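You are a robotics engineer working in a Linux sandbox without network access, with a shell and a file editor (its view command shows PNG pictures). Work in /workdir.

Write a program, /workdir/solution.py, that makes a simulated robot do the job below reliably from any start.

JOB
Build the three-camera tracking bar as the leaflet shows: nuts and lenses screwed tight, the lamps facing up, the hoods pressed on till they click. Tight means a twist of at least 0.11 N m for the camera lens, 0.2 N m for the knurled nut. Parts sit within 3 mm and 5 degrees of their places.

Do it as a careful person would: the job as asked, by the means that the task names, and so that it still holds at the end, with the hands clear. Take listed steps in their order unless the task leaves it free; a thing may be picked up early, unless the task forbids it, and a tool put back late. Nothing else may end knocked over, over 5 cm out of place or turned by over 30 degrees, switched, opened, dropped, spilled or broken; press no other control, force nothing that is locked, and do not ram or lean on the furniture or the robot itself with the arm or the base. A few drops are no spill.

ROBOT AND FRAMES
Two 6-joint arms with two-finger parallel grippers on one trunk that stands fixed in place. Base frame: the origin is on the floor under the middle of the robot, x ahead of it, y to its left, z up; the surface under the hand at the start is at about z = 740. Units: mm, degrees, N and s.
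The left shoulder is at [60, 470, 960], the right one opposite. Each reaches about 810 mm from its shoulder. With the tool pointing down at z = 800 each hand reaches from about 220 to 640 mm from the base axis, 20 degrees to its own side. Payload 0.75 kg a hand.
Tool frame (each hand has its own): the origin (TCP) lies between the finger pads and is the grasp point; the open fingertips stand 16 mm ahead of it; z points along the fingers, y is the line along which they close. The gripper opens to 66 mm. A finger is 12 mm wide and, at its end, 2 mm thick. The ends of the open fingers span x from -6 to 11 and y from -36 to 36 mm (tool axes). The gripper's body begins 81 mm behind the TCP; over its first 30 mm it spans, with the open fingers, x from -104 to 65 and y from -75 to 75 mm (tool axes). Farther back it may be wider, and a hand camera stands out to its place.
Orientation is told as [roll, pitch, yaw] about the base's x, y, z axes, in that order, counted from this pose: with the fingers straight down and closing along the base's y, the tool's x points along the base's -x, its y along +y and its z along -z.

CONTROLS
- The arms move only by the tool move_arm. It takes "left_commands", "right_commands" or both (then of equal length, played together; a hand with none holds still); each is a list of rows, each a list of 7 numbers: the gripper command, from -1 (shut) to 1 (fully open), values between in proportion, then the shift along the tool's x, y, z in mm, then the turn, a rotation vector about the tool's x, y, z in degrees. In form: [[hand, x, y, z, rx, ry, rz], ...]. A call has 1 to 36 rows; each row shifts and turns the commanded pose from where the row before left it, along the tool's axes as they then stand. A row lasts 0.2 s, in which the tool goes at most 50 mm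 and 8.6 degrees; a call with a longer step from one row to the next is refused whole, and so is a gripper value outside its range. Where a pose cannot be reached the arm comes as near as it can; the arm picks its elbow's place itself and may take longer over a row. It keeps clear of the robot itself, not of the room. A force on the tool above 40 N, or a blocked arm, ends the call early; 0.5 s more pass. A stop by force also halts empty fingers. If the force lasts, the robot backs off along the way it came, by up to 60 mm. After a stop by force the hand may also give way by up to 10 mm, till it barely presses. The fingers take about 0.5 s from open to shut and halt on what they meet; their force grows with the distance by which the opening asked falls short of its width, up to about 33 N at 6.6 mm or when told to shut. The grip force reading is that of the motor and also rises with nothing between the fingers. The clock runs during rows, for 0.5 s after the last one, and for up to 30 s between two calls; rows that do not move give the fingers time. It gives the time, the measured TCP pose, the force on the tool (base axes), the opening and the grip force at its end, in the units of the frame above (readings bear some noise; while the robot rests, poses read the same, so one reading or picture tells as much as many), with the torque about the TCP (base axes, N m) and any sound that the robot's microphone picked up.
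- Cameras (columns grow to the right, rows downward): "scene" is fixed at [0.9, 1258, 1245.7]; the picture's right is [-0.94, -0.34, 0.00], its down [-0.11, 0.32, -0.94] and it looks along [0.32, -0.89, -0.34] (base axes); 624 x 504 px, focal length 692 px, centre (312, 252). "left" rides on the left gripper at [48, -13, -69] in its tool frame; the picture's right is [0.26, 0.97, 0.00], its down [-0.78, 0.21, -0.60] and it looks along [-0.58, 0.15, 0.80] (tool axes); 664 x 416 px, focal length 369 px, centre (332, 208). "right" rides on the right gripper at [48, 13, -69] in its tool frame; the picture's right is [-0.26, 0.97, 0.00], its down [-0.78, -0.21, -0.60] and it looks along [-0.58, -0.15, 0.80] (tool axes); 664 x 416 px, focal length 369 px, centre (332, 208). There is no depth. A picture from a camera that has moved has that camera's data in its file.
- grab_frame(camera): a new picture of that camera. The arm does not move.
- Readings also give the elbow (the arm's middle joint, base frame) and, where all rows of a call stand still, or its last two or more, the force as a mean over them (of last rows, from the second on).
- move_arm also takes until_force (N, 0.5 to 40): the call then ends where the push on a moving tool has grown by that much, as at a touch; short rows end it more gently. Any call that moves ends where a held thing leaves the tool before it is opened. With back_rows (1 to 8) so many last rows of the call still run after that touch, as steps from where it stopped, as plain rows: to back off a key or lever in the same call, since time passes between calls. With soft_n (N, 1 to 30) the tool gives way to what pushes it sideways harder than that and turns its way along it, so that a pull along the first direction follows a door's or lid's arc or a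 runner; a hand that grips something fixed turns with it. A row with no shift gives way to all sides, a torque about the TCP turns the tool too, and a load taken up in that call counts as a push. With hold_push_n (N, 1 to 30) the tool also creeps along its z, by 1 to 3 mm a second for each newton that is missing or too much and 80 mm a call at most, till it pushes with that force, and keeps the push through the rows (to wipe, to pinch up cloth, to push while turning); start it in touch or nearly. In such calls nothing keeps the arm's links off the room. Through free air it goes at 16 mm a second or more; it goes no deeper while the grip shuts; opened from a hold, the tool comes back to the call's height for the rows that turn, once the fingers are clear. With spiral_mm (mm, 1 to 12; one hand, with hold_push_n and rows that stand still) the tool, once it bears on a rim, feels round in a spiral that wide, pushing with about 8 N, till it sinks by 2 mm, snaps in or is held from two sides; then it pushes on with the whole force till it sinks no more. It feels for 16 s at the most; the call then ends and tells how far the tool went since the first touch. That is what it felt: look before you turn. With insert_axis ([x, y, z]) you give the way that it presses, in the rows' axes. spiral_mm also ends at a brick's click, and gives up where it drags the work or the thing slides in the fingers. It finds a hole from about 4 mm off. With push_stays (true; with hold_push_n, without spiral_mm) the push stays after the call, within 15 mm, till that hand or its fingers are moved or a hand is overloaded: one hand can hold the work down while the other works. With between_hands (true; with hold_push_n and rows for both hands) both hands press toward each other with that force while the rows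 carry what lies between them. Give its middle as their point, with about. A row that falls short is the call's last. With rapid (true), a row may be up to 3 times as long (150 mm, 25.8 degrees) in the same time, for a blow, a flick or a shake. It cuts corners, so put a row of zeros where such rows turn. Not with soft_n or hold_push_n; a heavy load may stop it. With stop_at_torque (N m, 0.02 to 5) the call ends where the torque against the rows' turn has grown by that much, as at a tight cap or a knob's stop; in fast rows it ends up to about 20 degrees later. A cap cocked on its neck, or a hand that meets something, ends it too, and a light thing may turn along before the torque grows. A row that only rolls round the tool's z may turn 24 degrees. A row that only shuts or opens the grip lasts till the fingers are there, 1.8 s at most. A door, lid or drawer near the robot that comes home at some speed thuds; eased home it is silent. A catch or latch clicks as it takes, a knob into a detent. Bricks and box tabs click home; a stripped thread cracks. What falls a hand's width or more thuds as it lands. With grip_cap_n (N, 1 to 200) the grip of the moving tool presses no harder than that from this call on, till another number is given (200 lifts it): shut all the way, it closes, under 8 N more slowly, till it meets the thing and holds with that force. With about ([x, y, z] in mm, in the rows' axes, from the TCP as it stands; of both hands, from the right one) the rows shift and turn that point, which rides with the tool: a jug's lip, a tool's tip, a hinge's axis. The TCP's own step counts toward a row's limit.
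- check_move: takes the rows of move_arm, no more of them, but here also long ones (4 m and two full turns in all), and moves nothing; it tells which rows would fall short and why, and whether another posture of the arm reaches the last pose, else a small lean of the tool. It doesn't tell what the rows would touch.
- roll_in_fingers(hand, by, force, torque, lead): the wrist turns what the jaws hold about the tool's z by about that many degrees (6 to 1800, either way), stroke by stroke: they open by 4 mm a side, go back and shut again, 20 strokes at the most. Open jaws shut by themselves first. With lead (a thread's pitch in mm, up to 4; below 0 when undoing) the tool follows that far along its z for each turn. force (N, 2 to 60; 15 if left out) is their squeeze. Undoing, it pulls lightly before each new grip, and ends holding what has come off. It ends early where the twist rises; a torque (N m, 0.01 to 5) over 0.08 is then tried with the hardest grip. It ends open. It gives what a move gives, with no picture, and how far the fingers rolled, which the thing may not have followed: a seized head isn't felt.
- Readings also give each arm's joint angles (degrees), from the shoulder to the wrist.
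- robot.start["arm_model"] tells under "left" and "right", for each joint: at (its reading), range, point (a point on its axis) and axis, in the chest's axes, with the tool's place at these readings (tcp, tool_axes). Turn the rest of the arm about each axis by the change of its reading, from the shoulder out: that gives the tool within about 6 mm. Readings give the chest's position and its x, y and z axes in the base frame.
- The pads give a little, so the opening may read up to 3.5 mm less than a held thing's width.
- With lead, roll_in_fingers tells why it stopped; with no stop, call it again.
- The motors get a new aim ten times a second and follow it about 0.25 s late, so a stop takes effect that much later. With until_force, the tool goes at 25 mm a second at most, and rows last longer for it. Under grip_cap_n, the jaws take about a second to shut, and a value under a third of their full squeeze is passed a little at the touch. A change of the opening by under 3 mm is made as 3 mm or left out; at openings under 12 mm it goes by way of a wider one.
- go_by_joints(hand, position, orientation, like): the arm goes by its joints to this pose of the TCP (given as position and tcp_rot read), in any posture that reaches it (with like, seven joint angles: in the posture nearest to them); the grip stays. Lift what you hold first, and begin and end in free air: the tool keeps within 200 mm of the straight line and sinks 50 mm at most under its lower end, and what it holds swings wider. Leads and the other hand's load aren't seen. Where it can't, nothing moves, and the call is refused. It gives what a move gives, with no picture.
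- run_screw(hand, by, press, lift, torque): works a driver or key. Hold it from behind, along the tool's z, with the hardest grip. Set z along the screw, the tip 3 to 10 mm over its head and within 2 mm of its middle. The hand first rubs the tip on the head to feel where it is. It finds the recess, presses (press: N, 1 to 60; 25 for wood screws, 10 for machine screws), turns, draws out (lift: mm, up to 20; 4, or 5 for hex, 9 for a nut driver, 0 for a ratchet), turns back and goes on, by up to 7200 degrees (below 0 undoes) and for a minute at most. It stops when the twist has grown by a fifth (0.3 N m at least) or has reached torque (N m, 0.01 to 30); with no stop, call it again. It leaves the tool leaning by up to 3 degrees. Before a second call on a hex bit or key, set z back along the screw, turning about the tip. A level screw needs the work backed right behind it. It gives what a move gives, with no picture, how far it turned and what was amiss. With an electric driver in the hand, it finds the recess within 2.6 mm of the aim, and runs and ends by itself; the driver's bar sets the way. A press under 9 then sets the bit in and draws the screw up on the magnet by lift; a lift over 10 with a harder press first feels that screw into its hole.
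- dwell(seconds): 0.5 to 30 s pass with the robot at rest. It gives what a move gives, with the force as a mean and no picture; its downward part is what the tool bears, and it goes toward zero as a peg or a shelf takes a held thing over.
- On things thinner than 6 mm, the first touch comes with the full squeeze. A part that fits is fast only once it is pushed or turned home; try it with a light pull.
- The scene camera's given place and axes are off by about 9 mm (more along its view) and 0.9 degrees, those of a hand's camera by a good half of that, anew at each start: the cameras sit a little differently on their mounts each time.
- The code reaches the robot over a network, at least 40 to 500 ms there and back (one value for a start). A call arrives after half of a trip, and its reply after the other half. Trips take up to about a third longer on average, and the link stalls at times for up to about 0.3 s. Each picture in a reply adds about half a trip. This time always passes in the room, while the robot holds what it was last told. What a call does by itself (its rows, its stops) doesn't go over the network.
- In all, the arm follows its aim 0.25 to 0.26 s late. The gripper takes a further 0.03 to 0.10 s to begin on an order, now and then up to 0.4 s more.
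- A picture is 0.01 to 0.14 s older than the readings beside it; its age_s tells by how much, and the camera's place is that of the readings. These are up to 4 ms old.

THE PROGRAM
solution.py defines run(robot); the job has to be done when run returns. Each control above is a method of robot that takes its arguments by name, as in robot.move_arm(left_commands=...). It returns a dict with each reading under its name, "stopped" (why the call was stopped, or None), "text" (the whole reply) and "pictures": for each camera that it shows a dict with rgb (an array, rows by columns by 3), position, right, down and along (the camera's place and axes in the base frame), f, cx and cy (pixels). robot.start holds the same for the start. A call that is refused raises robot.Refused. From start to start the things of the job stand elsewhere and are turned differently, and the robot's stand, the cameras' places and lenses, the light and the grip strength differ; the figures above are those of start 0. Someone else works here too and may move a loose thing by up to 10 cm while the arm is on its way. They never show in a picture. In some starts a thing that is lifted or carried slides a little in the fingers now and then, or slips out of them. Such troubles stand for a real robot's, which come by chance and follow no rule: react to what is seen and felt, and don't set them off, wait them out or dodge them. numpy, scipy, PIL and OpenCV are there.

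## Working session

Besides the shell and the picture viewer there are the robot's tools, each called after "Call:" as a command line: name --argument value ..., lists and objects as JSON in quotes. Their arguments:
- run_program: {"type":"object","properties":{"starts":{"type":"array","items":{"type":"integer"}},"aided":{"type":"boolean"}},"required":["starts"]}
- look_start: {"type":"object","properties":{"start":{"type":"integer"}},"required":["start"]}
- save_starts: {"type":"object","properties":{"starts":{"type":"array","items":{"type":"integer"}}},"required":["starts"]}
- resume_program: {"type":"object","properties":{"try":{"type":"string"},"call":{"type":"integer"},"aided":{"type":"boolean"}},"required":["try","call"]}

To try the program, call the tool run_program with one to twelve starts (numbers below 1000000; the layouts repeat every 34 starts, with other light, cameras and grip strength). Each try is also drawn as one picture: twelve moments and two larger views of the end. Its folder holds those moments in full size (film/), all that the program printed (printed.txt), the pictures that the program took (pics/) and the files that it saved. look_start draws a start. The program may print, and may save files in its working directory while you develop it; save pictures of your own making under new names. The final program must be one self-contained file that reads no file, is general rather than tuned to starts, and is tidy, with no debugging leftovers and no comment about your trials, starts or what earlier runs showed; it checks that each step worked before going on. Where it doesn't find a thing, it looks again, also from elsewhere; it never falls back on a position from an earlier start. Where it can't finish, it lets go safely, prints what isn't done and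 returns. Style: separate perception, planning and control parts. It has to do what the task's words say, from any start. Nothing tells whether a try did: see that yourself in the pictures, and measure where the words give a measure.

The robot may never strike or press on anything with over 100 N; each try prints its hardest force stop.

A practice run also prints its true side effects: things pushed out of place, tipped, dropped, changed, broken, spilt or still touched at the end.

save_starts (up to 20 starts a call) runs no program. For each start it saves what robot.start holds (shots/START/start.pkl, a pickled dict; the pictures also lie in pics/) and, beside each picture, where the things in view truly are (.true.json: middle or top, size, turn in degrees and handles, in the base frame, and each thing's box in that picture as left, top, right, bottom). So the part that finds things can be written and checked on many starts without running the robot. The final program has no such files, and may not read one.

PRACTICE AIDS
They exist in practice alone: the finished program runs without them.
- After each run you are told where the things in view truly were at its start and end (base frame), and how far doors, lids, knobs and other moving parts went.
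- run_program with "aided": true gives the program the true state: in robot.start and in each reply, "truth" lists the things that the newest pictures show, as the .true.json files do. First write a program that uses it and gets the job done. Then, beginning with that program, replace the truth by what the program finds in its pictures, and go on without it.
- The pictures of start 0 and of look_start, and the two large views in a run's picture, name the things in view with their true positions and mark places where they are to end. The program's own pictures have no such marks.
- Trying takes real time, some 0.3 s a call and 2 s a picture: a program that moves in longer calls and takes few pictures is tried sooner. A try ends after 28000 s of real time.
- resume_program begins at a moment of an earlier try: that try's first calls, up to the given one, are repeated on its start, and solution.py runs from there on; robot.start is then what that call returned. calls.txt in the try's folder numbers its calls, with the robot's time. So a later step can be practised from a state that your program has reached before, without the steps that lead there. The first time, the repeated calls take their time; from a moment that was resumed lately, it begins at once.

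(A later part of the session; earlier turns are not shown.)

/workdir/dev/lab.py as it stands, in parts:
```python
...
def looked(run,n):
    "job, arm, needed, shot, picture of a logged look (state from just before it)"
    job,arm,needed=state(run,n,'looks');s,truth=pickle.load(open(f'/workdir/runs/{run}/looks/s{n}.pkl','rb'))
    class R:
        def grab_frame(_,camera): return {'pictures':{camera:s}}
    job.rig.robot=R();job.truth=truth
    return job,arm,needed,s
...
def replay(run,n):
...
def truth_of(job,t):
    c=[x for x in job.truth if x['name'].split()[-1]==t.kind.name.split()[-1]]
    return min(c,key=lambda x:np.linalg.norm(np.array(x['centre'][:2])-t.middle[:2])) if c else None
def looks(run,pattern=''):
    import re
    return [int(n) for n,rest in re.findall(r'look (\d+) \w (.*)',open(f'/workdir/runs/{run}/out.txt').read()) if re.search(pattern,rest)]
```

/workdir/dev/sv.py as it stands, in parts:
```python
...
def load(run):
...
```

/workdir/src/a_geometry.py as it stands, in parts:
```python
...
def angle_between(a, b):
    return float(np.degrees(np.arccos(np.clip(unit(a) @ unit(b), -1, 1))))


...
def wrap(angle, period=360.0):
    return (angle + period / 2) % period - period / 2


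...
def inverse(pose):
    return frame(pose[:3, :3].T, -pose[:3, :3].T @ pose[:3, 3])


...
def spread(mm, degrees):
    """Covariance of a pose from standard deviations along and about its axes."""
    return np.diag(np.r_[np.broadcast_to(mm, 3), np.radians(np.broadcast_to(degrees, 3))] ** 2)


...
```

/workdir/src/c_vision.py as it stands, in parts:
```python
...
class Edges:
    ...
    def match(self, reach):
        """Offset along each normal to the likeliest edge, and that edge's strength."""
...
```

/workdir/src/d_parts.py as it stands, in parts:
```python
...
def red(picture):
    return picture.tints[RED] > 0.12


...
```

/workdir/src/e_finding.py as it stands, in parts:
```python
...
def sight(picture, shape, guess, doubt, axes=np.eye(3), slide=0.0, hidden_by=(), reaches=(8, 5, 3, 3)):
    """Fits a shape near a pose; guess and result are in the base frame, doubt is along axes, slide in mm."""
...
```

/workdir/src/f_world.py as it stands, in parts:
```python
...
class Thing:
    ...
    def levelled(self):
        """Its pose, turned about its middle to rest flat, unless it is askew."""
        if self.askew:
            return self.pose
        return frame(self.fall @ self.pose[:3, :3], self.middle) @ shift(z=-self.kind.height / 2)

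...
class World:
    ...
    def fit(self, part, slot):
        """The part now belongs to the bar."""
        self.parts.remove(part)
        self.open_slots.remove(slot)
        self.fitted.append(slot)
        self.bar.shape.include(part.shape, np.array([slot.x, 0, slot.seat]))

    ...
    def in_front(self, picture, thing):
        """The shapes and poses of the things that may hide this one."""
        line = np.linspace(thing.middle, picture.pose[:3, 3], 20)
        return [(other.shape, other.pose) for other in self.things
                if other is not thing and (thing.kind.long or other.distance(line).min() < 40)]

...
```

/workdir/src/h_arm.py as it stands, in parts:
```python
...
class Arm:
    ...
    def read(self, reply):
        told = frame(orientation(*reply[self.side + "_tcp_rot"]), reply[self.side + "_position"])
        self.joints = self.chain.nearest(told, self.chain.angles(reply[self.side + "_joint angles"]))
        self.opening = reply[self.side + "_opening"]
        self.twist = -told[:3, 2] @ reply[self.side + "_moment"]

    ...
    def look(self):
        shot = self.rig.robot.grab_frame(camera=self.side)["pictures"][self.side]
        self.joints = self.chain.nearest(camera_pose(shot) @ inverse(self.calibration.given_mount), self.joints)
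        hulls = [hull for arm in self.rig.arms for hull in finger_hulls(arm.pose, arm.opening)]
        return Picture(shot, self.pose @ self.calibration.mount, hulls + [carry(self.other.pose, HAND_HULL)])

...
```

Call:
run_program --starts '[102,103,104,105,106,107,108,109,110,111,112,113]' --aided false

```text
start 102: the program ran to its end; ended at 2240 s after 1177 calls; force stops 0; side effects: none; picture: runs/036_start102/film.png
truly, at the start (base frame, mm): tracker chassis middle [424.0, 107.0, 770.0], turned -91.0 degrees; tracker cover middle [542.0, 121.0, 758.0], turned 87.0 degrees; tracker camera middle [404.0, 374.0, 758.0], turned -39.0 degrees; lamp ring middle [590.0, -131.0, 745.0], turned 26.0 degrees; tracker camera middle [615.0, 406.0, 758.0], turned -26.0 degrees; lamp ring middle [282.0, -210.0, 745.0], turned 139.0 degrees; tracker camera middle [643.0, 161.0, 758.0], turned 141.0 degrees; lamp ring middle [421.0, -179.0, 745.0], turned -154.0 degrees; camera lens middle [515.0, 410.0, 754.0], turned -10.0 degrees; lens hood middle [327.0, -50.0, 758.0], turned 59.0 degrees; camera lens middle [327.0, 534.0, 754.0], turned 178.0 degrees; lens hood middle [522.0, -312.0, 758.0], turned 26.0 degrees; camera lens middle [324.0, 156.0, 754.0], turned -124.0 degrees; lens hood middle [385.0, -335.0, 758.0], turned -90.0 degrees; knurled nut middle [299.0, 31.0, 748.0], turned 46.0 degrees; knurled nut middle [341.0, 329.0, 748.0], turned -160.0 degrees
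truly, at the end (base frame, mm): tracker chassis middle [420.0, 110.0, 770.0], turned -91.0 degrees; tracker cover middle [421.0, 110.0, 769.0], turned 89.0 degrees; lamp ring middle [421.0, 111.0, 789.0], turned 103.0 degrees; camera lens middle [421.0, 111.0, 798.0], turned 139.0 degrees; lens hood middle [424.0, 270.0, 802.0], turned 118.0 degrees; camera lens middle [423.0, 271.0, 798.0], turned 130.0 degrees; lens hood middle [417.0, -50.0, 802.0], turned 11.0 degrees; camera lens middle [417.0, -50.0, 798.0], turned -11.0 degrees; lens hood middle [421.0, 110.0, 802.0], turned -3.0 degrees; knurled nut middle [419.0, 30.0, 792.0], turned 72.0 degrees; knurled nut middle [422.0, 190.0, 792.0], turned -39.0 degrees
Trying anew: stopped in row 7 (left hand): the held thing left the tool; the commanded pose is now the measured one.
While getting the left hand clear: the nut has slipped out of the fingers.
Trying anew: stopped in row 6 (left hand): the held thing left the tool; the commanded pose is now the measured one.
While getting the left hand clear: the nut has slipped out of the fingers.
Trying anew: the nut lies otherwise than planned for.
Trying anew: the nut lies otherwise than planned for.
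Trying anew: the nut is not seen where it should be.
Trying anew: the nut is not seen where it should be.
The tracking bar is built.

start 103: the program ran to its end; ended at 1941 s after 1048 calls; force stops 0; side effects: none; picture: runs/036_start103/film.png
truly, at the start (base frame, mm): tracker chassis middle [430.0, -24.0, 770.0], turned -91.0 degrees; tracker cover middle [533.0, 4.0, 758.0], turned 93.0 degrees; tracker camera middle [294.0, 303.0, 758.0], turned 65.0 degrees; lamp ring middle [340.0, -247.0, 745.0], turned -158.0 degrees; tracker camera middle [685.0, 316.0, 758.0], turned 69.0 degrees; lamp ring middle [290.0, -92.0, 745.0], turned 21.0 degrees; tracker camera middle [514.0, 350.0, 758.0], turned 76.0 degrees; lamp ring middle [329.0, -458.0, 745.0], turned 159.0 degrees; camera lens middle [348.0, 163.0, 754.0], turned -177.0 degrees; lens hood middle [621.0, -133.0, 758.0], turned 94.0 degrees; camera lens middle [397.0, 375.0, 754.0], turned -71.0 degrees; lens hood middle [603.0, -469.0, 758.0], turned -46.0 degrees; camera lens middle [402.0, 238.0, 754.0], turned -166.0 degrees; lens hood middle [370.0, -343.0, 758.0], turned -180.0 degrees; knurled nut middle [327.0, 28.0, 748.0], turned 32.0 degrees; knurled nut middle [604.0, 140.0, 748.0], turned -89.0 degrees
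truly, at the end (base frame, mm): tracker chassis middle [416.0, -29.0, 770.0], turned -91.0 degrees; tracker cover middle [416.0, -29.0, 769.0], turned 89.0 degrees; lamp ring middle [420.0, 131.0, 789.0], turned 96.0 degrees; camera lens middle [412.0, -189.0, 798.0], turned 35.0 degrees; lens hood middle [420.0, 131.0, 802.0], turned -158.0 degrees; camera lens middle [420.0, 131.0, 798.0], turned 115.0 degrees; lens hood middle [416.0, -29.0, 802.0], turned -50.0 degrees; camera lens middle [416.0, -28.0, 798.0], turned 124.0 degrees; lens hood middle [413.0, -189.0, 802.0], turned 165.0 degrees; knurled nut middle [414.0, -109.0, 792.0], turned -44.0 degrees; knurled nut middle [418.0, 51.0, 792.0], turned -92.0 degrees
Trying anew: the lamp ring lies otherwise than planned for.
The tracking bar is built.

start 104: the program ran to its end; ended at 2103 s after 1095 calls; force stops 0; side effects: none; picture: runs/036_start104/film.png
truly, at the start (base frame, mm): tracker chassis middle [455.0, -57.0, 770.0], turned -95.0 degrees; tracker cover middle [555.0, -50.0, 758.0], turned -90.0 degrees; tracker camera middle [283.0, 220.0, 758.0], turned 180.0 degrees; lamp ring middle [320.0, -294.0, 745.0], turned -156.0 degrees; tracker camera middle [675.0, 205.0, 758.0], turned -179.0 degrees; lamp ring middle [314.0, -165.0, 745.0], turned -58.0 degrees; tracker camera middle [462.0, 283.0, 758.0], turned 131.0 degrees; lamp ring middle [495.0, -541.0, 745.0], turned 177.0 degrees; camera lens middle [346.0, 429.0, 754.0], turned -119.0 degrees; lens hood middle [378.0, -428.0, 758.0], turned -35.0 degrees; camera lens middle [465.0, 208.0, 754.0], turned 37.0 degrees; lens hood middle [404.0, -314.0, 758.0], turned -93.0 degrees; camera lens middle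 [535.0, 225.0, 754.0], turned 106.0 degrees; lens hood middle [509.0, -342.0, 758.0], turned -46.0 degrees; knurled nut middle [311.0, 89.0, 748.0], turned 1.0 degrees; knurled nut middle [631.0, 133.0, 748.0], turned -100.0 degrees
truly, at the end (base frame, mm): tracker chassis middle [430.0, -42.0, 770.0], turned -89.0 degrees; tracker cover middle [430.0, -42.0, 769.0], turned -89.0 degrees; tracker camera middle [428.0, 118.0, 769.0], turned -179.0 degrees; lamp ring middle [427.0, 118.0, 789.0], turned 16.0 degrees; camera lens middle [428.0, 118.0, 798.0], turned -122.0 degrees; lens hood middle [433.0, -202.0, 802.0], turned -49.0 degrees; camera lens middle [433.0, -202.0, 798.0], turned 39.0 degrees; lens hood middle [427.0, 118.0, 802.0], turned -3.0 degrees; camera lens middle [430.0, -42.0, 798.0], turned 22.0 degrees; lens hood middle [430.0, -42.0, 802.0], turned -60.0 degrees; knurled nut middle [432.0, -122.0, 792.0], turned -75.0 degrees; knurled nut middle [429.0, 38.0, 792.0], turned -81.0 degrees
Trying anew: the nut is not seen where it should be.
The tracking bar is built.

start 105: the program ran to its end; ended at 1973 s after 1093 calls; force stops 0; side effects: none; picture: runs/036_start105/film.png
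truly, at the start (base frame, mm): tracker chassis middle [459.0, 32.0, 770.0], turned -91.0 degrees; tracker cover middle [551.0, 30.0, 758.0], turned -89.0 degrees; tracker camera middle [576.0, 362.0, 758.0], turned 145.0 degrees; lamp ring middle [346.0, -263.0, 745.0], turned 83.0 degrees; tracker camera middle [311.0, 25.0, 758.0], turned -66.0 degrees; lamp ring middle [345.0, -193.0, 745.0], turned 98.0 degrees; tracker camera middle [288.0, 318.0, 758.0], turned 86.0 degrees; lamp ring middle [364.0, -93.0, 745.0], turned -179.0 degrees; camera lens middle [377.0, 114.0, 754.0], turned 42.0 degrees; lens hood middle [463.0, -399.0, 758.0], turned -76.0 degrees; camera lens middle [441.0, 455.0, 754.0], turned 14.0 degrees; lens hood middle [569.0, -392.0, 758.0], turned 172.0 degrees; camera lens middle [354.0, 219.0, 754.0], turned 151.0 degrees; lens hood middle [343.0, -373.0, 758.0], turned 11.0 degrees; knurled nut middle [295.0, 208.0, 748.0], turned 159.0 degrees; knurled nut middle [653.0, -161.0, 748.0], turned 45.0 degrees
truly, at the end (base frame, mm): tracker chassis middle [439.0, 39.0, 770.0], turned -87.0 degrees; tracker cover middle [440.0, 38.0, 769.0], turned -87.0 degrees; tracker camera middle [438.0, 39.0, 769.0], turned -177.0 degrees; lamp ring middle [446.0, -122.0, 789.0], turned 51.0 degrees; lamp ring middle [439.0, 39.0, 789.0], turned 114.0 degrees; lens hood middle [440.0, 38.0, 802.0], turned -3.0 degrees; camera lens middle [438.0, 39.0, 798.0], turned 126.0 degrees; lens hood middle [447.0, -122.0, 802.0], turned 157.0 degrees; camera lens middle [446.0, -121.0, 798.0], turned -170.0 degrees; knurled nut middle [442.0, -41.0, 792.0], turned 171.0 degrees
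Trying anew: the camera is not seen where it should be.
Trying anew: the hood is not seen where it should be.
The tracking bar is built.

start 106: the program ran to its end; ended at 1943 s after 1078 calls; force stops 0; side effects: none; picture: runs/036_start106/film.png
truly, at the start (base frame, mm): tracker chassis middle [440.0, -58.0, 770.0], turned 94.0 degrees; tracker cover middle [570.0, -98.0, 758.0], turned -93.0 degrees; tracker camera middle [280.0, 52.0, 758.0], turned 62.0 degrees; lamp ring middle [283.0, -352.0, 745.0], turned -24.0 degrees; tracker camera middle [405.0, 202.0, 758.0], turned -83.0 degrees; lamp ring middle [657.0, -378.0, 745.0], turned -172.0 degrees; tracker camera middle [532.0, 155.0, 758.0], turned -87.0 degrees; lamp ring middle [502.0, -472.0, 745.0], turned 43.0 degrees; camera lens middle [295.0, 153.0, 754.0], turned -9.0 degrees; lens hood middle [539.0, -371.0, 758.0], turned -161.0 degrees; camera lens middle [286.0, -84.0, 754.0], turned 89.0 degrees; lens hood middle [420.0, -607.0, 758.0], turned -3.0 degrees; camera lens middle [459.0, 237.0, 754.0], turned -85.0 degrees; lens hood middle [301.0, -528.0, 758.0], turned -75.0 degrees; knurled nut middle [454.0, -379.0, 748.0], turned 152.0 degrees; knurled nut middle [421.0, -313.0, 748.0], turned 138.0 degrees
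truly, at the end (base frame, mm): tracker chassis middle [429.0, -41.0, 770.0], turned 89.0 degrees; tracker cover middle [428.0, -42.0, 769.0], turned -91.0 degrees; lamp ring middle [432.0, 119.0, 791.0], turned 66.0 degrees; tracker camera middle [432.0, 119.0, 769.0], turned -2.0 degrees; lens hood middle [431.0, 118.0, 802.0], turned -56.0 degrees; lens hood middle [428.0, -42.0, 802.0], turned 11.0 degrees; camera lens middle [432.0, 119.0, 798.0], turned -148.0 degrees; lens hood middle [424.0, -202.0, 802.0], turned -59.0 degrees; knurled nut middle [427.0, -121.0, 792.0], turned 104.0 degrees; knurled nut middle [431.0, 39.0, 792.0], turned 122.0 degrees
The tracking bar is built.

start 107: the program ran to its end; ended at 2162 s after 1209 calls; force stops 0; side effects: none; picture: runs/036_start107/film.png
truly, at the start (base frame, mm): tracker chassis middle [480.0, 50.0, 770.0], turned -90.0 degrees; tracker cover middle [598.0, 130.0, 758.0], turned 87.0 degrees; tracker camera middle [582.0, 389.0, 758.0], turned 6.0 degrees; lamp ring middle [315.0, -216.0, 745.0], turned 109.0 degrees; tracker camera middle [341.0, 41.0, 758.0], turned 57.0 degrees; lamp ring middle [429.0, -253.0, 745.0], turned 32.0 degrees; tracker camera middle [400.0, 197.0, 758.0], turned 167.0 degrees; lamp ring middle [371.0, -354.0, 745.0], turned -30.0 degrees; camera lens middle [305.0, 287.0, 754.0], turned -180.0 degrees; lens hood middle [382.0, -125.0, 758.0], turned -147.0 degrees; camera lens middle [672.0, 94.0, 754.0], turned -86.0 degrees; lens hood middle [637.0, -151.0, 758.0], turned 169.0 degrees; camera lens middle [419.0, 341.0, 754.0], turned 33.0 degrees; lens hood middle [612.0, -323.0, 758.0], turned 130.0 degrees; knurled nut middle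 [367.0, 117.0, 748.0], turned 69.0 degrees; knurled nut middle [362.0, 285.0, 748.0], turned -94.0 degrees
truly, at the end (base frame, mm): tracker chassis middle [439.0, 57.0, 770.0], turned -92.0 degrees; tracker cover middle [438.0, 58.0, 769.0], turned 88.0 degrees; tracker camera middle [439.0, 57.0, 769.0], turned 88.0 degrees; lamp ring middle [438.0, 57.0, 789.0], turned 49.0 degrees; lamp ring middle [432.0, -103.0, 791.0], turned -46.0 degrees; camera lens middle [432.0, -103.0, 798.0], turned 11.0 degrees; lens hood middle [445.0, 218.0, 802.0], turned -120.0 degrees; camera lens middle [439.0, 57.0, 798.0], turned 125.0 degrees; lens hood middle [432.0, -102.0, 802.0], turned 129.0 degrees; camera lens middle [445.0, 216.0, 798.0], turned 134.0 degrees; lens hood middle [438.0, 58.0, 802.0], turned 161.0 degrees; knurled nut middle [436.0, -23.0, 792.0], turned 40.0 degrees; knurled nut middle [442.0, 137.0, 792.0], turned -139.0 degrees
Trying anew: the hood is not seen where it should be.
Trying anew: the hood is not seen where it should be.
Trying anew: stopped in row 15 (left hand): the held thing left the tool; the commanded pose is now the measured one.
While getting the left hand clear: the nut has slipped out of the fingers.
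Trying anew: stopped in row 7 (left hand): the held thing left the tool; the commanded pose is now the measured one.
While getting the left hand clear: the nut has slipped out of the fingers.
Trying anew: the chassis is not seen where it should be.
The tracking bar is built.

start 108: the program ran to its end; ended at 2529 s after 1156 calls; force stops 0; side effects: none; picture: runs/036_start108/film.png
truly, at the start (base frame, mm): tracker chassis middle [469.0, 35.0, 770.0], turned -89.0 degrees; tracker cover middle [622.0, 32.0, 758.0], turned -81.0 degrees; tracker camera middle [362.0, 494.0, 758.0], turned 92.0 degrees; lamp ring middle [340.0, -206.0, 745.0], turned -59.0 degrees; tracker camera middle [462.0, 381.0, 758.0], turned 14.0 degrees; lamp ring middle [546.0, -260.0, 745.0], turned 85.0 degrees; tracker camera middle [323.0, 294.0, 758.0], turned -47.0 degrees; lamp ring middle [563.0, -358.0, 745.0], turned -77.0 degrees; camera lens middle [482.0, 305.0, 754.0], turned -156.0 degrees; lens hood middle [357.0, -317.0, 758.0], turned 24.0 degrees; camera lens middle [558.0, 348.0, 754.0], turned -11.0 degrees; lens hood middle [730.0, -240.0, 758.0], turned 35.0 degrees; camera lens middle [616.0, 288.0, 754.0], turned 156.0 degrees; lens hood middle [651.0, -403.0, 758.0], turned 45.0 degrees; knurled nut middle [349.0, -96.0, 748.0], turned 118.0 degrees; knurled nut middle [370.0, 47.0, 748.0], turned 123.0 degrees
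truly, at the end (base frame, mm): tracker chassis middle [433.0, 54.0, 770.0], turned -91.0 degrees; tracker cover middle [433.0, 53.0, 769.0], turned -91.0 degrees; tracker camera middle [433.0, 54.0, 769.0], turned -1.0 degrees; lamp ring middle [432.0, 53.0, 789.0], turned 91.0 degrees; camera lens middle [430.0, -107.0, 798.0], turned 24.0 degrees; lens hood middle [436.0, 213.0, 802.0], turned 115.0 degrees; camera lens middle [436.0, 213.0, 798.0], turned 130.0 degrees; lens hood middle [430.0, -107.0, 802.0], turned 51.0 degrees; camera lens middle [433.0, 54.0, 798.0], turned -12.0 degrees; lens hood middle [433.0, 53.0, 802.0], turned 93.0 degrees; knurled nut middle [432.0, -26.0, 792.0], turned 39.0 degrees; knurled nut middle [434.0, 134.0, 792.0], turned 121.0 degrees
Trying anew: stopped in row 6 (left hand): the held thing left the tool; the commanded pose is now the measured one.
While getting the left hand clear: the lens has slipped out of the fingers.
The tracking bar is built.

start 109: the program ran to its end; ended at 1886 s after 1020 calls; force stops 0; side effects: none; picture: runs/036_start109/film.png
truly, at the start (base frame, mm): tracker chassis middle [446.0, 2.0, 770.0], turned -89.0 degrees; tracker cover middle [580.0, -20.0, 758.0], turned -80.0 degrees; tracker camera middle [432.0, 291.0, 758.0], turned -6.0 degrees; lamp ring middle [375.0, -279.0, 745.0], turned 67.0 degrees; tracker camera middle [493.0, 358.0, 758.0], turned 99.0 degrees; lamp ring middle [362.0, 16.0, 745.0], turned 179.0 degrees; tracker camera middle [351.0, 168.0, 758.0], turned -111.0 degrees; lamp ring middle [332.0, -397.0, 745.0], turned 57.0 degrees; camera lens middle [564.0, 411.0, 754.0], turned 148.0 degrees; lens hood middle [527.0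, -347.0, 758.0], turned 97.0 degrees; camera lens middle [535.0, 266.0, 754.0], turned 143.0 degrees; lens hood middle [620.0, -296.0, 758.0], turned 141.0 degrees; camera lens middle [346.0, 318.0, 754.0], turned -21.0 degrees; lens hood middle [323.0, -483.0, 758.0], turned -109.0 degrees; knurled nut middle [295.0, -12.0, 748.0], turned 74.0 degrees; knurled nut middle [361.0, -195.0, 748.0], turned 151.0 degrees
truly, at the end (base frame, mm): tracker chassis middle [430.0, -39.0, 770.0], turned -89.0 degrees; tracker cover middle [430.0, -40.0, 769.0], turned -89.0 degrees; lamp ring middle [430.0, -40.0, 789.0], turned 37.0 degrees; tracker camera middle [427.0, 121.0, 769.0], turned 91.0 degrees; lamp ring middle [426.0, 121.0, 789.0], turned 179.0 degrees; lens hood middle [427.0, 120.0, 802.0], turned -159.0 degrees; lens hood middle [430.0, -40.0, 802.0], turned 126.0 degrees; camera lens middle [427.0, 121.0, 798.0], turned 154.0 degrees; lens hood middle [433.0, -200.0, 802.0], turned -110.0 degrees; knurled nut middle [429.0, 41.0, 792.0], turned 119.0 degrees; knurled nut middle [432.0, -119.0, 792.0], turned 117.0 degrees
Trying anew: the lamp ring lies otherwise than planned for.
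Trying anew: the lamp ring lies otherwise than planned for.
The tracking bar is built.

start 110: the program ran to its end; ended at 2027 s after 997 calls; force stops 0; side effects: none; picture: runs/036_start110/film.png
truly, at the start (base frame, mm): tracker chassis middle [454.0, 7.0, 770.0], turned -95.0 degrees; tracker cover middle [555.0, 0.0, 758.0], turned -90.0 degrees; tracker camera middle [362.0, 303.0, 758.0], turned 36.0 degrees; lamp ring middle [639.0, -296.0, 745.0], turned 104.0 degrees; tracker camera middle [359.0, 153.0, 758.0], turned -151.0 degrees; lamp ring middle [370.0, -352.0, 745.0], turned 145.0 degrees; tracker camera middle [340.0, -14.0, 758.0], turned -2.0 degrees; lamp ring middle [498.0, -433.0, 745.0], turned -174.0 degrees; camera lens middle [402.0, 453.0, 754.0], turned 53.0 degrees; lens hood middle [340.0, -223.0, 758.0], turned 91.0 degrees; camera lens middle [443.0, 291.0, 754.0], turned -124.0 degrees; lens hood middle [329.0, -114.0, 758.0], turned -87.0 degrees; camera lens middle [550.0, 328.0, 754.0], turned -150.0 degrees; lens hood middle [468.0, -313.0, 758.0], turned -23.0 degrees; knurled nut middle [539.0, 246.0, 748.0], turned -14.0 degrees; knurled nut middle [642.0, -168.0, 748.0], turned 111.0 degrees
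truly, at the end (base frame, mm): tracker chassis middle [438.0, 42.0, 770.0], turned -91.0 degrees; tracker cover middle [438.0, 43.0, 769.0], turned -92.0 degrees; lamp ring middle [438.0, 43.0, 789.0], turned 136.0 degrees; tracker camera middle [438.0, 43.0, 769.0], turned -92.0 degrees; lamp ring middle [434.0, -117.0, 789.0], turned -174.0 degrees; camera lens middle [442.0, 203.0, 798.0], turned 120.0 degrees; lens hood middle [438.0, 43.0, 802.0], turned 75.0 degrees; camera lens middle [434.0, -118.0, 798.0], turned -114.0 degrees; lens hood middle [443.0, 203.0, 802.0], turned -27.0 degrees; camera lens middle [438.0, 43.0, 798.0], turned 135.0 degrees; lens hood middle [434.0, -117.0, 802.0], turned -39.0 degrees; knurled nut middle [440.0, 122.0, 792.0], turned -4.0 degrees; knurled nut middle [436.0, -38.0, 792.0], turned 65.0 degrees
The tracking bar is built.

start 111: the program ran to its end; ended at 2333 s after 1031 calls; force stops 0; side effects: none; picture: runs/036_start111/film.png
truly, at the start (base frame, mm): tracker chassis middle [485.0, -125.0, 770.0], turned 84.0 degrees; tracker cover middle [618.0, -154.0, 758.0], turned -87.0 degrees; tracker camera middle [351.0, 295.0, 758.0], turned 21.0 degrees; lamp ring middle [415.0, -522.0, 745.0], turned -47.0 degrees; tracker camera middle [608.0, 215.0, 758.0], turned -138.0 degrees; lamp ring middle [340.0, -470.0, 745.0], turned -22.0 degrees; tracker camera middle [326.0, 91.0, 758.0], turned -12.0 degrees; lamp ring middle [639.0, -452.0, 745.0], turned -45.0 degrees; camera lens middle [446.0, 294.0, 754.0], turned 60.0 degrees; lens hood middle [367.0, -239.0, 758.0], turned 50.0 degrees; camera lens middle [555.0, 309.0, 754.0], turned -121.0 degrees; lens hood middle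 [593.0, -544.0, 758.0], turned 158.0 degrees; camera lens middle [671.0, 242.0, 754.0], turned 152.0 degrees; lens hood middle [437.0, -425.0, 758.0], turned -169.0 degrees; knurled nut middle [440.0, 175.0, 748.0], turned -156.0 degrees
truly, at the end (base frame, mm): tracker chassis middle [440.0, -120.0, 770.0], turned 94.0 degrees; tracker cover middle [440.0, -119.0, 769.0], turned -86.0 degrees; tracker camera middle [429.0, 40.0, 769.0], turned -86.0 degrees; lamp ring middle [428.0, 40.0, 789.0], turned -6.0 degrees; lamp ring middle [440.0, -121.0, 791.0], turned -45.0 degrees; camera lens middle [429.0, 40.0, 798.0], turned 107.0 degrees; lens hood middle [451.0, -278.0, 802.0], turned 5.0 degrees; lens hood middle [440.0, -119.0, 802.0], turned 158.0 degrees; camera lens middle [440.0, -120.0, 798.0], turned 105.0 degrees; lens hood middle [428.0, 41.0, 802.0], turned -153.0 degrees; knurled nut middle [434.0, -40.0, 792.0], turned 173.0 degrees; knurled nut middle [446.0, -199.0, 792.0], turned -117.0 degrees
Trying anew: the lens is not seen where it should be.
The tracking bar is built.

start 112: the program ran to its end; ended at 2344 s after 1179 calls; force stops 0; side effects: none; picture: runs/036_start112/film.png
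truly, at the start (base frame, mm): tracker chassis middle [453.0, -36.0, 770.0], turned -93.0 degrees; tracker cover middle [596.0, -70.0, 758.0], turned -94.0 degrees; tracker camera middle [610.0, 188.0, 758.0], turned 145.0 degrees; lamp ring middle [446.0, -536.0, 745.0], turned 108.0 degrees; tracker camera middle [469.0, 270.0, 758.0], turned -113.0 degrees; lamp ring middle [320.0, -344.0, 745.0], turned -154.0 degrees; tracker camera middle [357.0, -52.0, 758.0], turned 41.0 degrees; lamp ring middle [368.0, -483.0, 745.0], turned 55.0 degrees; camera lens middle [314.0, 93.0, 754.0], turned 151.0 degrees; lens hood middle [474.0, -338.0, 758.0], turned -17.0 degrees; camera lens middle [384.0, 292.0, 754.0], turned -5.0 degrees; lens hood middle [323.0, -156.0, 758.0], turned -107.0 degrees; camera lens middle [358.0, 405.0, 754.0], turned 32.0 degrees; lens hood middle [524.0, -434.0, 758.0], turned -147.0 degrees; knurled nut middle [367.0, 198.0, 748.0], turned -84.0 degrees; knurled nut middle [301.0, 167.0, 748.0], turned 117.0 degrees
truly, at the end (base frame, mm): tracker chassis middle [430.0, -28.0, 770.0], turned -88.0 degrees; tracker cover middle [431.0, -27.0, 769.0], turned -88.0 degrees; tracker camera middle [424.0, 133.0, 769.0], turned -88.0 degrees; lamp ring middle [424.0, 133.0, 789.0], turned -65.0 degrees; camera lens middle [435.0, -188.0, 798.0], turned -141.0 degrees; lens hood middle [436.0, -187.0, 802.0], turned -32.0 degrees; lens hood middle [425.0, 133.0, 802.0], turned -32.0 degrees; camera lens middle [424.0, 133.0, 798.0], turned -16.0 degrees; lens hood middle [431.0, -27.0, 802.0], turned 168.0 degrees; knurled nut middle [427.0, 52.0, 792.0], turned -75.0 degrees; knurled nut middle [433.0, -108.0, 792.0], turned 13.0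 degrees
Trying anew: the nut is not seen where it should be.
Trying anew: the lens is not seen where it should be.
The tracking bar is built.

start 113: the program ran to its end; ended at 2034 s after 1025 calls; force stops 0; side effects: none; picture: runs/036_start113/film.png
truly, at the start (base frame, mm): tracker chassis middle [425.0, 45.0, 770.0], turned -92.0 degrees; tracker cover middle [553.0, -17.0, 758.0], turned 97.0 degrees; tracker camera middle [562.0, 459.0, 758.0], turned 108.0 degrees; lamp ring middle [318.0, -94.0, 745.0], turned -27.0 degrees; tracker camera middle [307.0, 171.0, 758.0], turned -127.0 degrees; lamp ring middle [384.0, -413.0, 745.0], turned 55.0 degrees; tracker camera middle [530.0, 382.0, 758.0], turned -118.0 degrees; lamp ring middle [402.0, -229.0, 745.0], turned -129.0 degrees; camera lens middle [608.0, 289.0, 754.0], turned -132.0 degrees; lens hood middle [607.0, -427.0, 758.0], turned 132.0 degrees; camera lens middle [453.0, 369.0, 754.0], turned -149.0 degrees; lens hood middle [558.0, -326.0, 758.0], turned -112.0 degrees; camera lens middle [688.0, 326.0, 754.0], turned -85.0 degrees; lens hood middle [296.0, -347.0, 758.0], turned 130.0 degrees; knurled nut middle [292.0, 289.0, 748.0], turned -172.0 degrees; knurled nut middle [271.0, -7.0, 748.0], turned 147.0 degrees
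truly, at the end (base frame, mm): tracker chassis middle [426.0, 44.0, 770.0], turned -92.0 degrees; tracker cover middle [426.0, 44.0, 769.0], turned 88.0 degrees; lamp ring middle [430.0, 205.0, 789.0], turned 34.0 degrees; lamp ring middle [421.0, -116.0, 789.0], turned 48.0 degrees; lamp ring middle [426.0, 43.0, 789.0], turned -117.0 degrees; camera lens middle [430.0, 204.0, 798.0], turned 93.0 degrees; lens hood middle [421.0, -116.0, 802.0], turned 129.0 degrees; camera lens middle [426.0, 44.0, 798.0], turned 88.0 degrees; lens hood middle [426.0, 44.0, 802.0], turned -81.0 degrees; camera lens middle [421.0, -116.0, 798.0], turned -95.0 degrees; lens hood middle [430.0, 204.0, 802.0], turned -139.0 degrees; knurled nut middle [428.0, 124.0, 792.0], turned -159.0 degrees; knurled nut middle [423.0, -36.0, 792.0], turned 55.0 degrees
Trying anew: the lamp ring lies otherwise than planned for.
Trying anew: the open fingers did not get down round the part.
The tracking bar is built.
```

```bash
cd /workdir
cp solution.py backup/solution_036.py; ls runs/036_start105; ls runs/036_start105/film; python -c "
from PIL import Image
print(Image.open('runs/036_start105/film.png').size)"; tail -3 runs/036_start105/calls.txt | cut -c1-300
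```

```text
calls.txt
film
film.png
pics
printed.txt
solution.py
00_0s.png
01_57s.png
02_110s.png
03_187s.png
04_298s.png
05_457s.png
06_701s.png
07_876s.png
08_1084s.png
09_1334s.png
10_1639s.png
11_1973s.png
(1280, 1000)
1091 1967.9 s move_arm
1092 1968.0 s grab_frame
1093 1973.4 s move_arm
```

View /workdir/runs/036_start105/film.png

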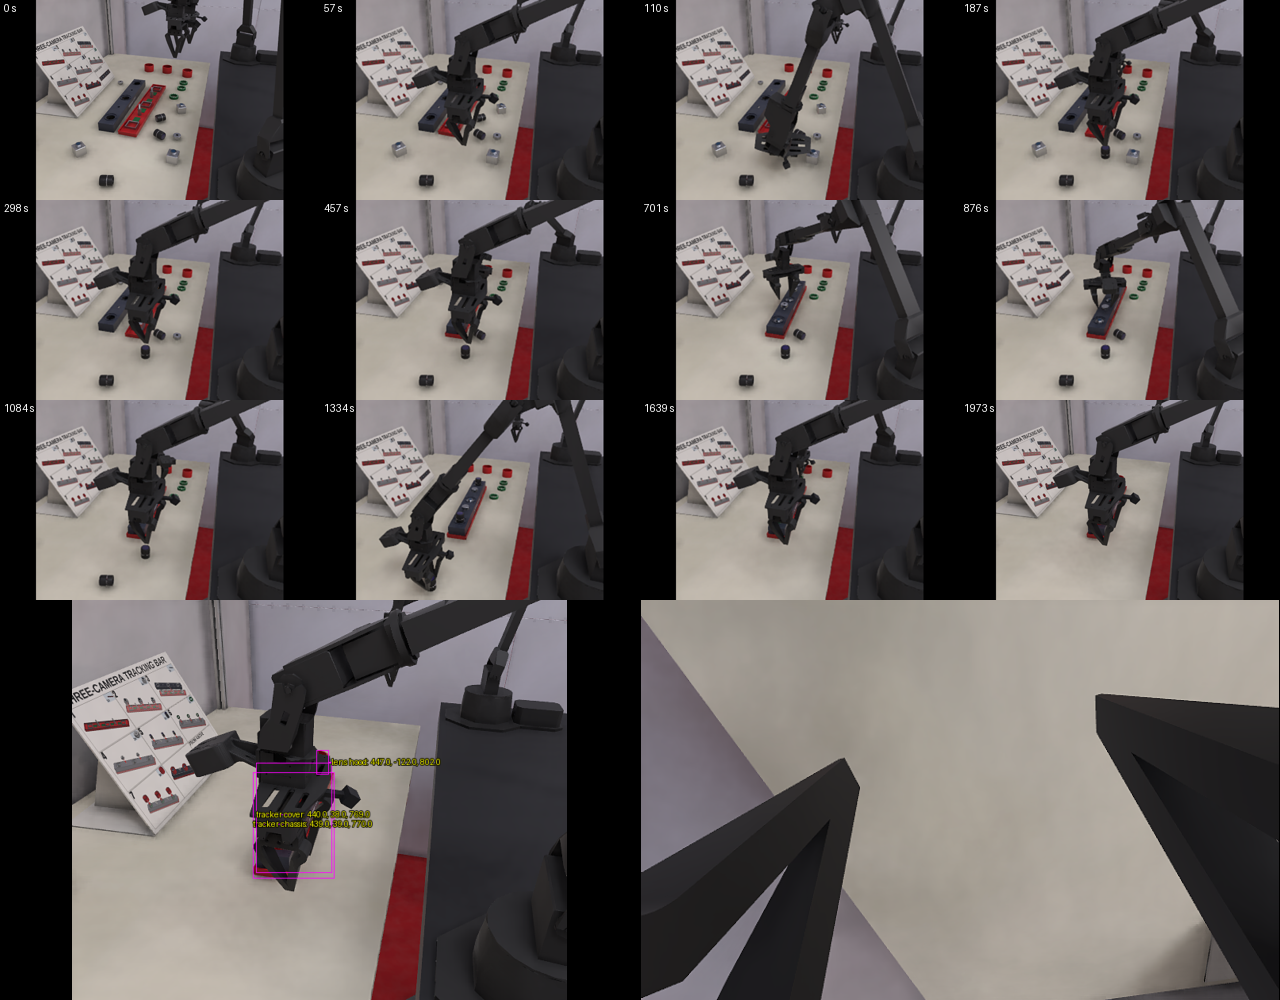

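```bash
cd /workdir && ls runs/036_start105/pics | tail -6; sed -n 1040,1093p runs/036_start105/calls.txt | awk '{printf "%s:%s ",$1,substr($4,1,1)}'; python - <<'EOF'
import json;print(json.load(open(sorted(__import__('glob').glob('/workdir/runs/036_start105/pics/*.json'))[-1])))
EOF
du -sh runs; df -h /workdir | tail -1
```

```text
989_right.json
989_right.png
993_right.json
993_right.png
995_right.json
995_right.png
1040:m 1041:g 1042:m 1043:m 1044:m 1045:m 1046:m 1047:m 1048:m 1049:m 1050:m 1051:m 1052:m 1053:m 1054:m 1055:g 1056:m 1057:m 1058:g 1059:m 1060:m 1061:m 1062:m 1063:g 1064:m 1065:m 1066:m 1067:m 1068:g 1069:m 1070:m 1071:m 1072:m 1073:m 1074:m 1075:g 1076:m 1077:m 1078:m 1079:g 1080:m 1081:g 1082:m 1083:m 1084:m 1085:m 1086:m 1087:m 1088:m 1089:m 1090:m 1091:m 1092:g 1093:m {'position': [300.3, -367.1, 889.5], 'right': [0.1197, 0.9923, 0.0311], 'down': [0.8087, -0.1156, 0.5767], 'along': [0.5758, -0.0439, -0.8164], 'f': 368.8, 'cx': 332.0, 'cy': 208.0, 'age_s': 0.02}
13G	runs
/dev/vda        252G   15G   67G  18% /
```

```bash
cd /workdir && cat > dev/n2.py <<'EOF'
"the last picture over each hood: RUNPREFIX"
import sys,glob,json,os,numpy as np,cv2
rows=[]
for run in sorted(glob.glob(f'/workdir/runs/{sys.argv[1]}_start*')):
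    fs=sorted(glob.glob(run+'/pics/*_[lr]*.json'),key=lambda f:int(os.path.basename(f).split('_')[0]))[-45:];got=[]
    for f in fs[::-1]:
        s=json.load(open(f));p,a,d=map(np.array,(s['position'],s['along'],s['down']))
        if not 905<p[2]<965: continue
        im=cv2.imread(f[:-4]+'png');c=im.astype(float)+8;red=(c[...,2]>1.9*c[...,1])&(c[...,2]>1.9*c[...,0])
        box=red[:230,200:464]
        if box.mean()<.12: continue
        ray=a-.3*d;q=p+ray*(815-p[2])/ray[2]
        if any(abs(q[1]-g[0])<80 for g in got): continue
        crop=im[:260,172:492];crop=(255*(crop/np.percentile(im,97)).clip(0,1)**.65).astype('uint8')
        got.append((q[1],cv2.resize(crop,(240,195),interpolation=cv2.INTER_AREA)))
        if len(got)==3: break
    ims=[g[1] for g in sorted(got,key=lambda g:-g[0])]+[np.zeros((195,240,3),'uint8')]*(3-len(got))
    row=np.hstack(ims);cv2.putText(row,run.split('start')[1],(3,20),0,.7,(0,255,255),2);rows.append(row)
if len(rows)%2: rows.append(rows[0]*0)
cv2.imwrite('/workdir/view/m.png',np.vstack([np.hstack(rows[i:i+2]) for i in range(0,len(rows),2)]))
EOF
python dev/n2.py 036
```

```text
(no output)
```

View /workdir/view/m.png

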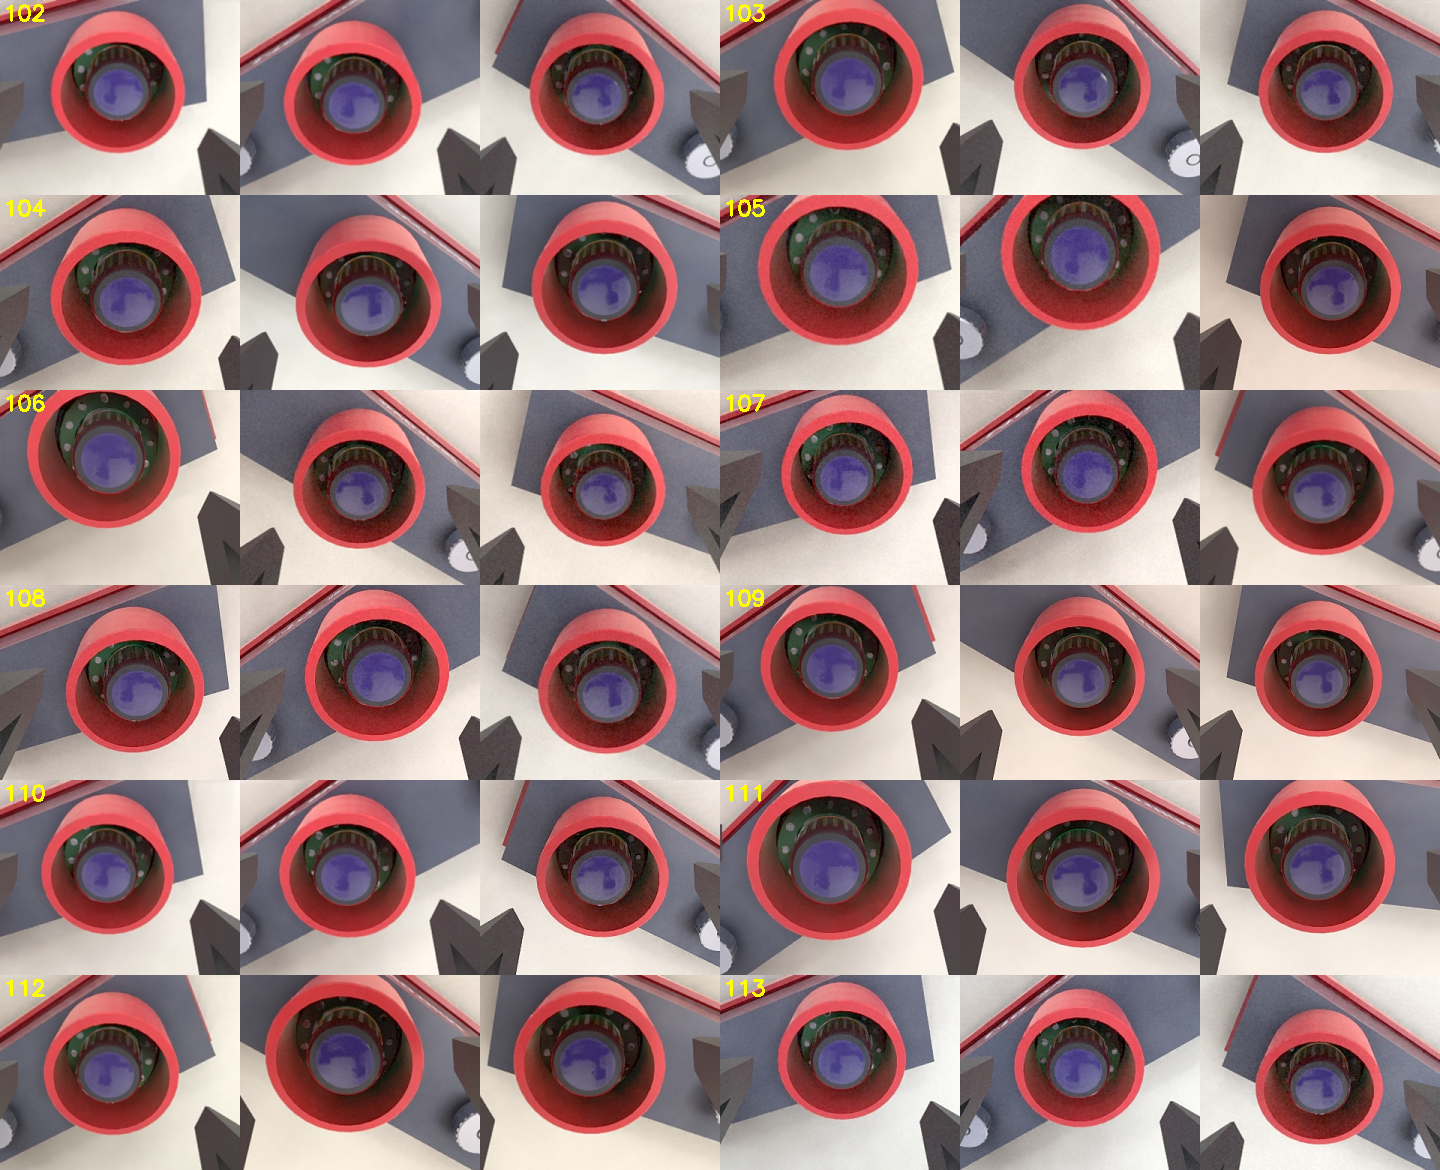

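```bash
cd /workdir/dev && cat > n3.py <<'EOF'
import pickle,glob,os,re,collections,sys
for run in sorted(sum([glob.glob(f'/workdir/runs/{p}_start*') for p in sys.argv[1:]],[])):
    fs=sorted(glob.glob(run+'/looks/s*.pkl'),key=lambda f:int(os.path.basename(f)[1:-4]))[-30:];last={}
    for f in fs:
        for t in pickle.load(open(f,'rb'))[1]:
            if t['name']=='lamp ring' and t['centre'][2]>780 and t['centre'][2]<800: last[round(t['centre'][1]/80)]=(t['centre'][2],t['tilt'],t['foot_top_z'])
    tw=collections.defaultdict(list);kind=None
    for l in open(run+'/out.txt'):
        if 'FASTEN' in l: kind=l.split()[1]
        m=re.match(r' +tighten ([\d.]+)',l)
        if m: tw[kind].append(float(m[1]))
    print(run[-11:],[(v[0],v[1]) for v in last.values()],dict(tw))
EOF
python n3.py 034 035 | cut -c1-200; grep -h "tighten" ../runs/035_start69/out.txt | cut -c1-260
```

```text
034_start34 [] {'nut': [0.29]}
034_start39 [(789.0, 0), (789.0, 0), (789.0, 0)] {'nut': [0.35, 0.33], 'lens': [0.21, 0.22, 0.28]}
034_start41 [(789.0, 0), (789.0, 0), (789.0, 0)] {'nut': [0.07, 0.22, 0.34, 0.3], 'lens': [0.35, 0.24, 0.32]}
034_start45 [(789.0, 0), (789.0, 0), (789.0, 0)] {'nut': [0.31, 0.31], 'lens': [0.21, 0.22, 0.23]}
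034_start48 [(789.0, 0), (789.0, 0), (789.0, 0)] {'nut': [0.33, 0.33], 'lens': [0.28, 0.24, 0.2]}
034_start50 [(789.0, 0), (789.0, 0), (789.0, 0)] {'nut': [0.04, 0.03, 0.37, 0.37], 'lens': [0.28, 0.28, 0.3]}
034_start51 [(789.0, 0), (791.0, 4), (791.0, 5)] {'nut': [0.27, 0.36], 'lens': [0.19, 0.3, 0.21]}
034_start52 [(789.0, 0), (789.0, 0), (789.0, 0)] {'nut': [0.35, 0.32], 'lens': [0.28, 0.21, 0.29]}
034_start60 [] {'nut': [0.35, 0.0, 0.36]}
034_start64 [(789.0, 0), (789.0, 0), (789.0, 0)] {'nut': [0.06, 0.32, 0.33], 'lens': [0.3, 0.23, 0.35]}
034_start65 [(789.0, 0), (789.0, 0), (789.0, 0)] {'nut': [0.31, 0.34], 'lens': [0.3, 0.3, 0.35]}
034_start67 [] {}
035_start60 [] {'nut': [0.36, 0.33], 'lens': [0.2, 0.26]}
035_start67 [] {}
035_start69 [(789.0, 0), (789.0, 0), (789.0, 0)] {'nut': [0.34, 0.33], 'lens': [0.28, 0.33, 0.26]}
035_start70 [(789.0, 0), (791.0, 4), (789.0, 0)] {'nut': [0.34, 0.1, 0.12, 0.32], 'lens': [0.22, 0.29, 0.26]}
035_start71 [(789.0, 0), (789.0, 0), (789.0, 0)] {'nut': [0.33, 0.33], 'lens': [0.26, 0.29, 0.26]}
035_start72 [(789.0, 0), (789.0, 0), (789.0, 0)] {'nut': [0.25, 0.33], 'lens': [0.26, 0.28, 0.34]}
035_start74 [] {}
035_start76 [(789.0, 0), (789.0, 0), (789.0, 0)] {'nut': [0.33, 0.37], 'lens': [0.25, 0.26, 0.23]}
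035_start77 [(789.0, 0), (789.0, 0), (789.0, 0)] {'nut': [0.3, 0.33], 'lens': [0.29, 0.28, 0.29]}
035_start78 [(789.0, 0), (789.0, 0), (789.0, 0)] {'nut': [0.36, 0.35], 'lens': [0.22, 0.26, 0.21]}
035_start80 [(789.0, 0), (789.0, 0), (789.0, 0)] {'nut': [0.31, 0.35], 'lens': [0.34, 0.31, 0.32]}
035_start81 [(789.0, 0), (789.0, 0), (789.0, 0)] {'nut': [0.36, 0.36], 'lens': [0.21, 0.22, 0.23]}
      tighten 0.34 idle [0.1  0.08 0.05 0.05 0.08 0.09 0.09 0.09 0.1 ] net [0.22, 0.2, 0.19, 0.09, 0.13, 0.23, 0.37, 0.42] [26.0, 26.0, 25.8, 25.5, 25.3, 25.3, 25.3, 25.5] [-80.7   7.4  69.8]
      tighten 0.33 idle [0.1  0.1  0.14 0.05 0.09 0.12 0.11 0.11 0.1 ] net [0.15, 0.11, 0.17, 0.39, 0.42] [25.5, 25.3, 25.3, 25.3, 25.3] [79.8  1.1 69.3]
      tighten 0.28 idle [0.06 0.09 0.1  0.07 0.03 0.1  0.02 0.08 0.06] net [0.46, 0.38] [26.7, 26.5] [-160.7    3.5   69.6]
      tighten 0.33 idle [0.07 0.07 0.05 0.1  0.06 0.1  0.03 0.07 0.06] net [0.21, 0.28, 0.5] [26.7, 26.7, 26.7] [-2.5  2.7 70.5]
      tighten 0.26 idle [0.06 0.05 0.1  0.06 0.09 0.1  0.1  0.05 0.1 ] net [0.22, 0.25, 0.31] [26.5, 26.5, 26.5] [162.7   0.4  70.6]
```

```bash
cd /workdir/dev && cat > n4.py <<'EOF'
"ring in its slot: fitted tilt and height after letting go"
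from lab import *
import re
for run in sys.argv[1:]:
    txt=open(f'/workdir/runs/{run}/out.txt').read()
    for n in looks(run,'chassis.*; ring'):
        job,arm,needed,s=looked(run,n)
        if arm.load: continue
        job,arm,needed,s,err,fits=replay(run,n);bar,t=needed;pic=arm.look();T=truth_of(job,t);hid=job.world.in_front(pic,t)
        fs=[sight(pic,t.shape,t.levelled(),spread((2,2,2),(4,4,6)),hidden_by=hid)]
        f=fs[0];r=inverse(bar.pose)@f.pose;r0=inverse(bar.pose)@t.pose
        print(run[-2:],n,'T',T['centre'][2],T['tilt'],f'| level z {r0[2,3]:.1f} sup {t.fit.support:.2f} | free z {r[2,3]:.1f} tilt {angle_between(r[:3,2],Z):.1f} sup {f.support:.2f} xy {wrap(r[0,3],160):.1f} {r[1,3]:.1f}','<<<' if T['tilt']>1 else '')
EOF
python n4.py 034_start51 035_start70 035_start69 035_start71 035_start72 035_start76 035_start77 035_start78 035_start80 035_start81 034_start64 034_start65; grep -n -A22 "MOVE right lamp ring.*slot" ../runs/034_start51/out.txt | grep -v "look\|settle\|==" | cut -c1-220 | head -50
```

```text
575:  MOVE right lamp ring [ 410.9 -516.9  745. ] lean 0 twist 0 yaw -9 -> ('slot', -160.0) [414.9 -32.9 790.3] yaw 0
578-      sink True [-645.5  -12.1   22.4] [-645.4  -12.5   19.5] F [-0.4  0.3  2.3]
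579-    taken open 40.8 off [-0.4  0.9  0.2] F [-1.6 -0.1  2.4]
581-         rel [-162.9    1.    86.8] tilt 2.6 yaw 0.00 T [-163.1    1.8] 85.0 held [ 4.  -0.1 19.5] open 40.8
584-         rel [-159.    -0.6   82.4] tilt 0.5 yaw -0.00 T [-159.    -0.1] 80.0 held [ 4.  -0.1 19.4] open 40.4
585-      sink True [-159.    -0.6   82.4] [-159.1   -1.2   81.7] [-159.4    0.    79. ] [-160.6    0.8   73.3] [-159.6   -0.2   71.6] F [0.5 0.1 1.9]
586-      sink False [-159.6   -0.2   71.6] [-160.4    0.3   67.3] [-160.8    0.4   62.3] F [1.2 1.8 2. ]
587-      wiggle 1.5 -> [-162.3    2.1   57.2] F [-3.2 -4.3  0.7]
588-      sink False [-162.3    2.1   57.2] [-160.9    0.7   54. ] [-161.1    1.    49.8] F [-1.1 -2.6  1.8]
589-      wiggle 2.5 -> [-161.9    0.6   47.8] F [6.  7.8 6.5]
590-      sink False [-161.9    0.6   47.8] F [6.  7.8 6.5]
592-         rel [-160.7    1.1   47.9] tilt 1.8 yaw -0.00 T [-162.1    3.4] 47.0 held [ 4.3  0.  19.2] open 40.4
594-         rel [-160.2    1.    47.9] tilt 1.0 yaw -0.00 T [-161.1    1.3] 44.0
597-  MOVE right hood [ 320.1 -201.4  757.9] lean 0 twist 0 yaw 46 -> down [306.6 -20.  757.4] yaw 60Traceback (most recent call last):
  File "/workdir/dev/n4.py", line 12, in <module>
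    print(run[-2:],n,'T',T['centre'][2],T['tilt'],f'| level z {r0[2,3]:.1f} sup {t.fit.support:.2f} | free z {r[2,3]:.1f} tilt {angle_between(r[:3,2],Z):.1f} sup {f.support:.2f} xy {wrap(r[0,3],160):.1f} {r[1,3]:.1f}','<<<' if T['tilt']>1 else '')
                                                                                 ^^^^^^^^^^^^^
AttributeError: 'NoneType' object has no attribute 'support'
```

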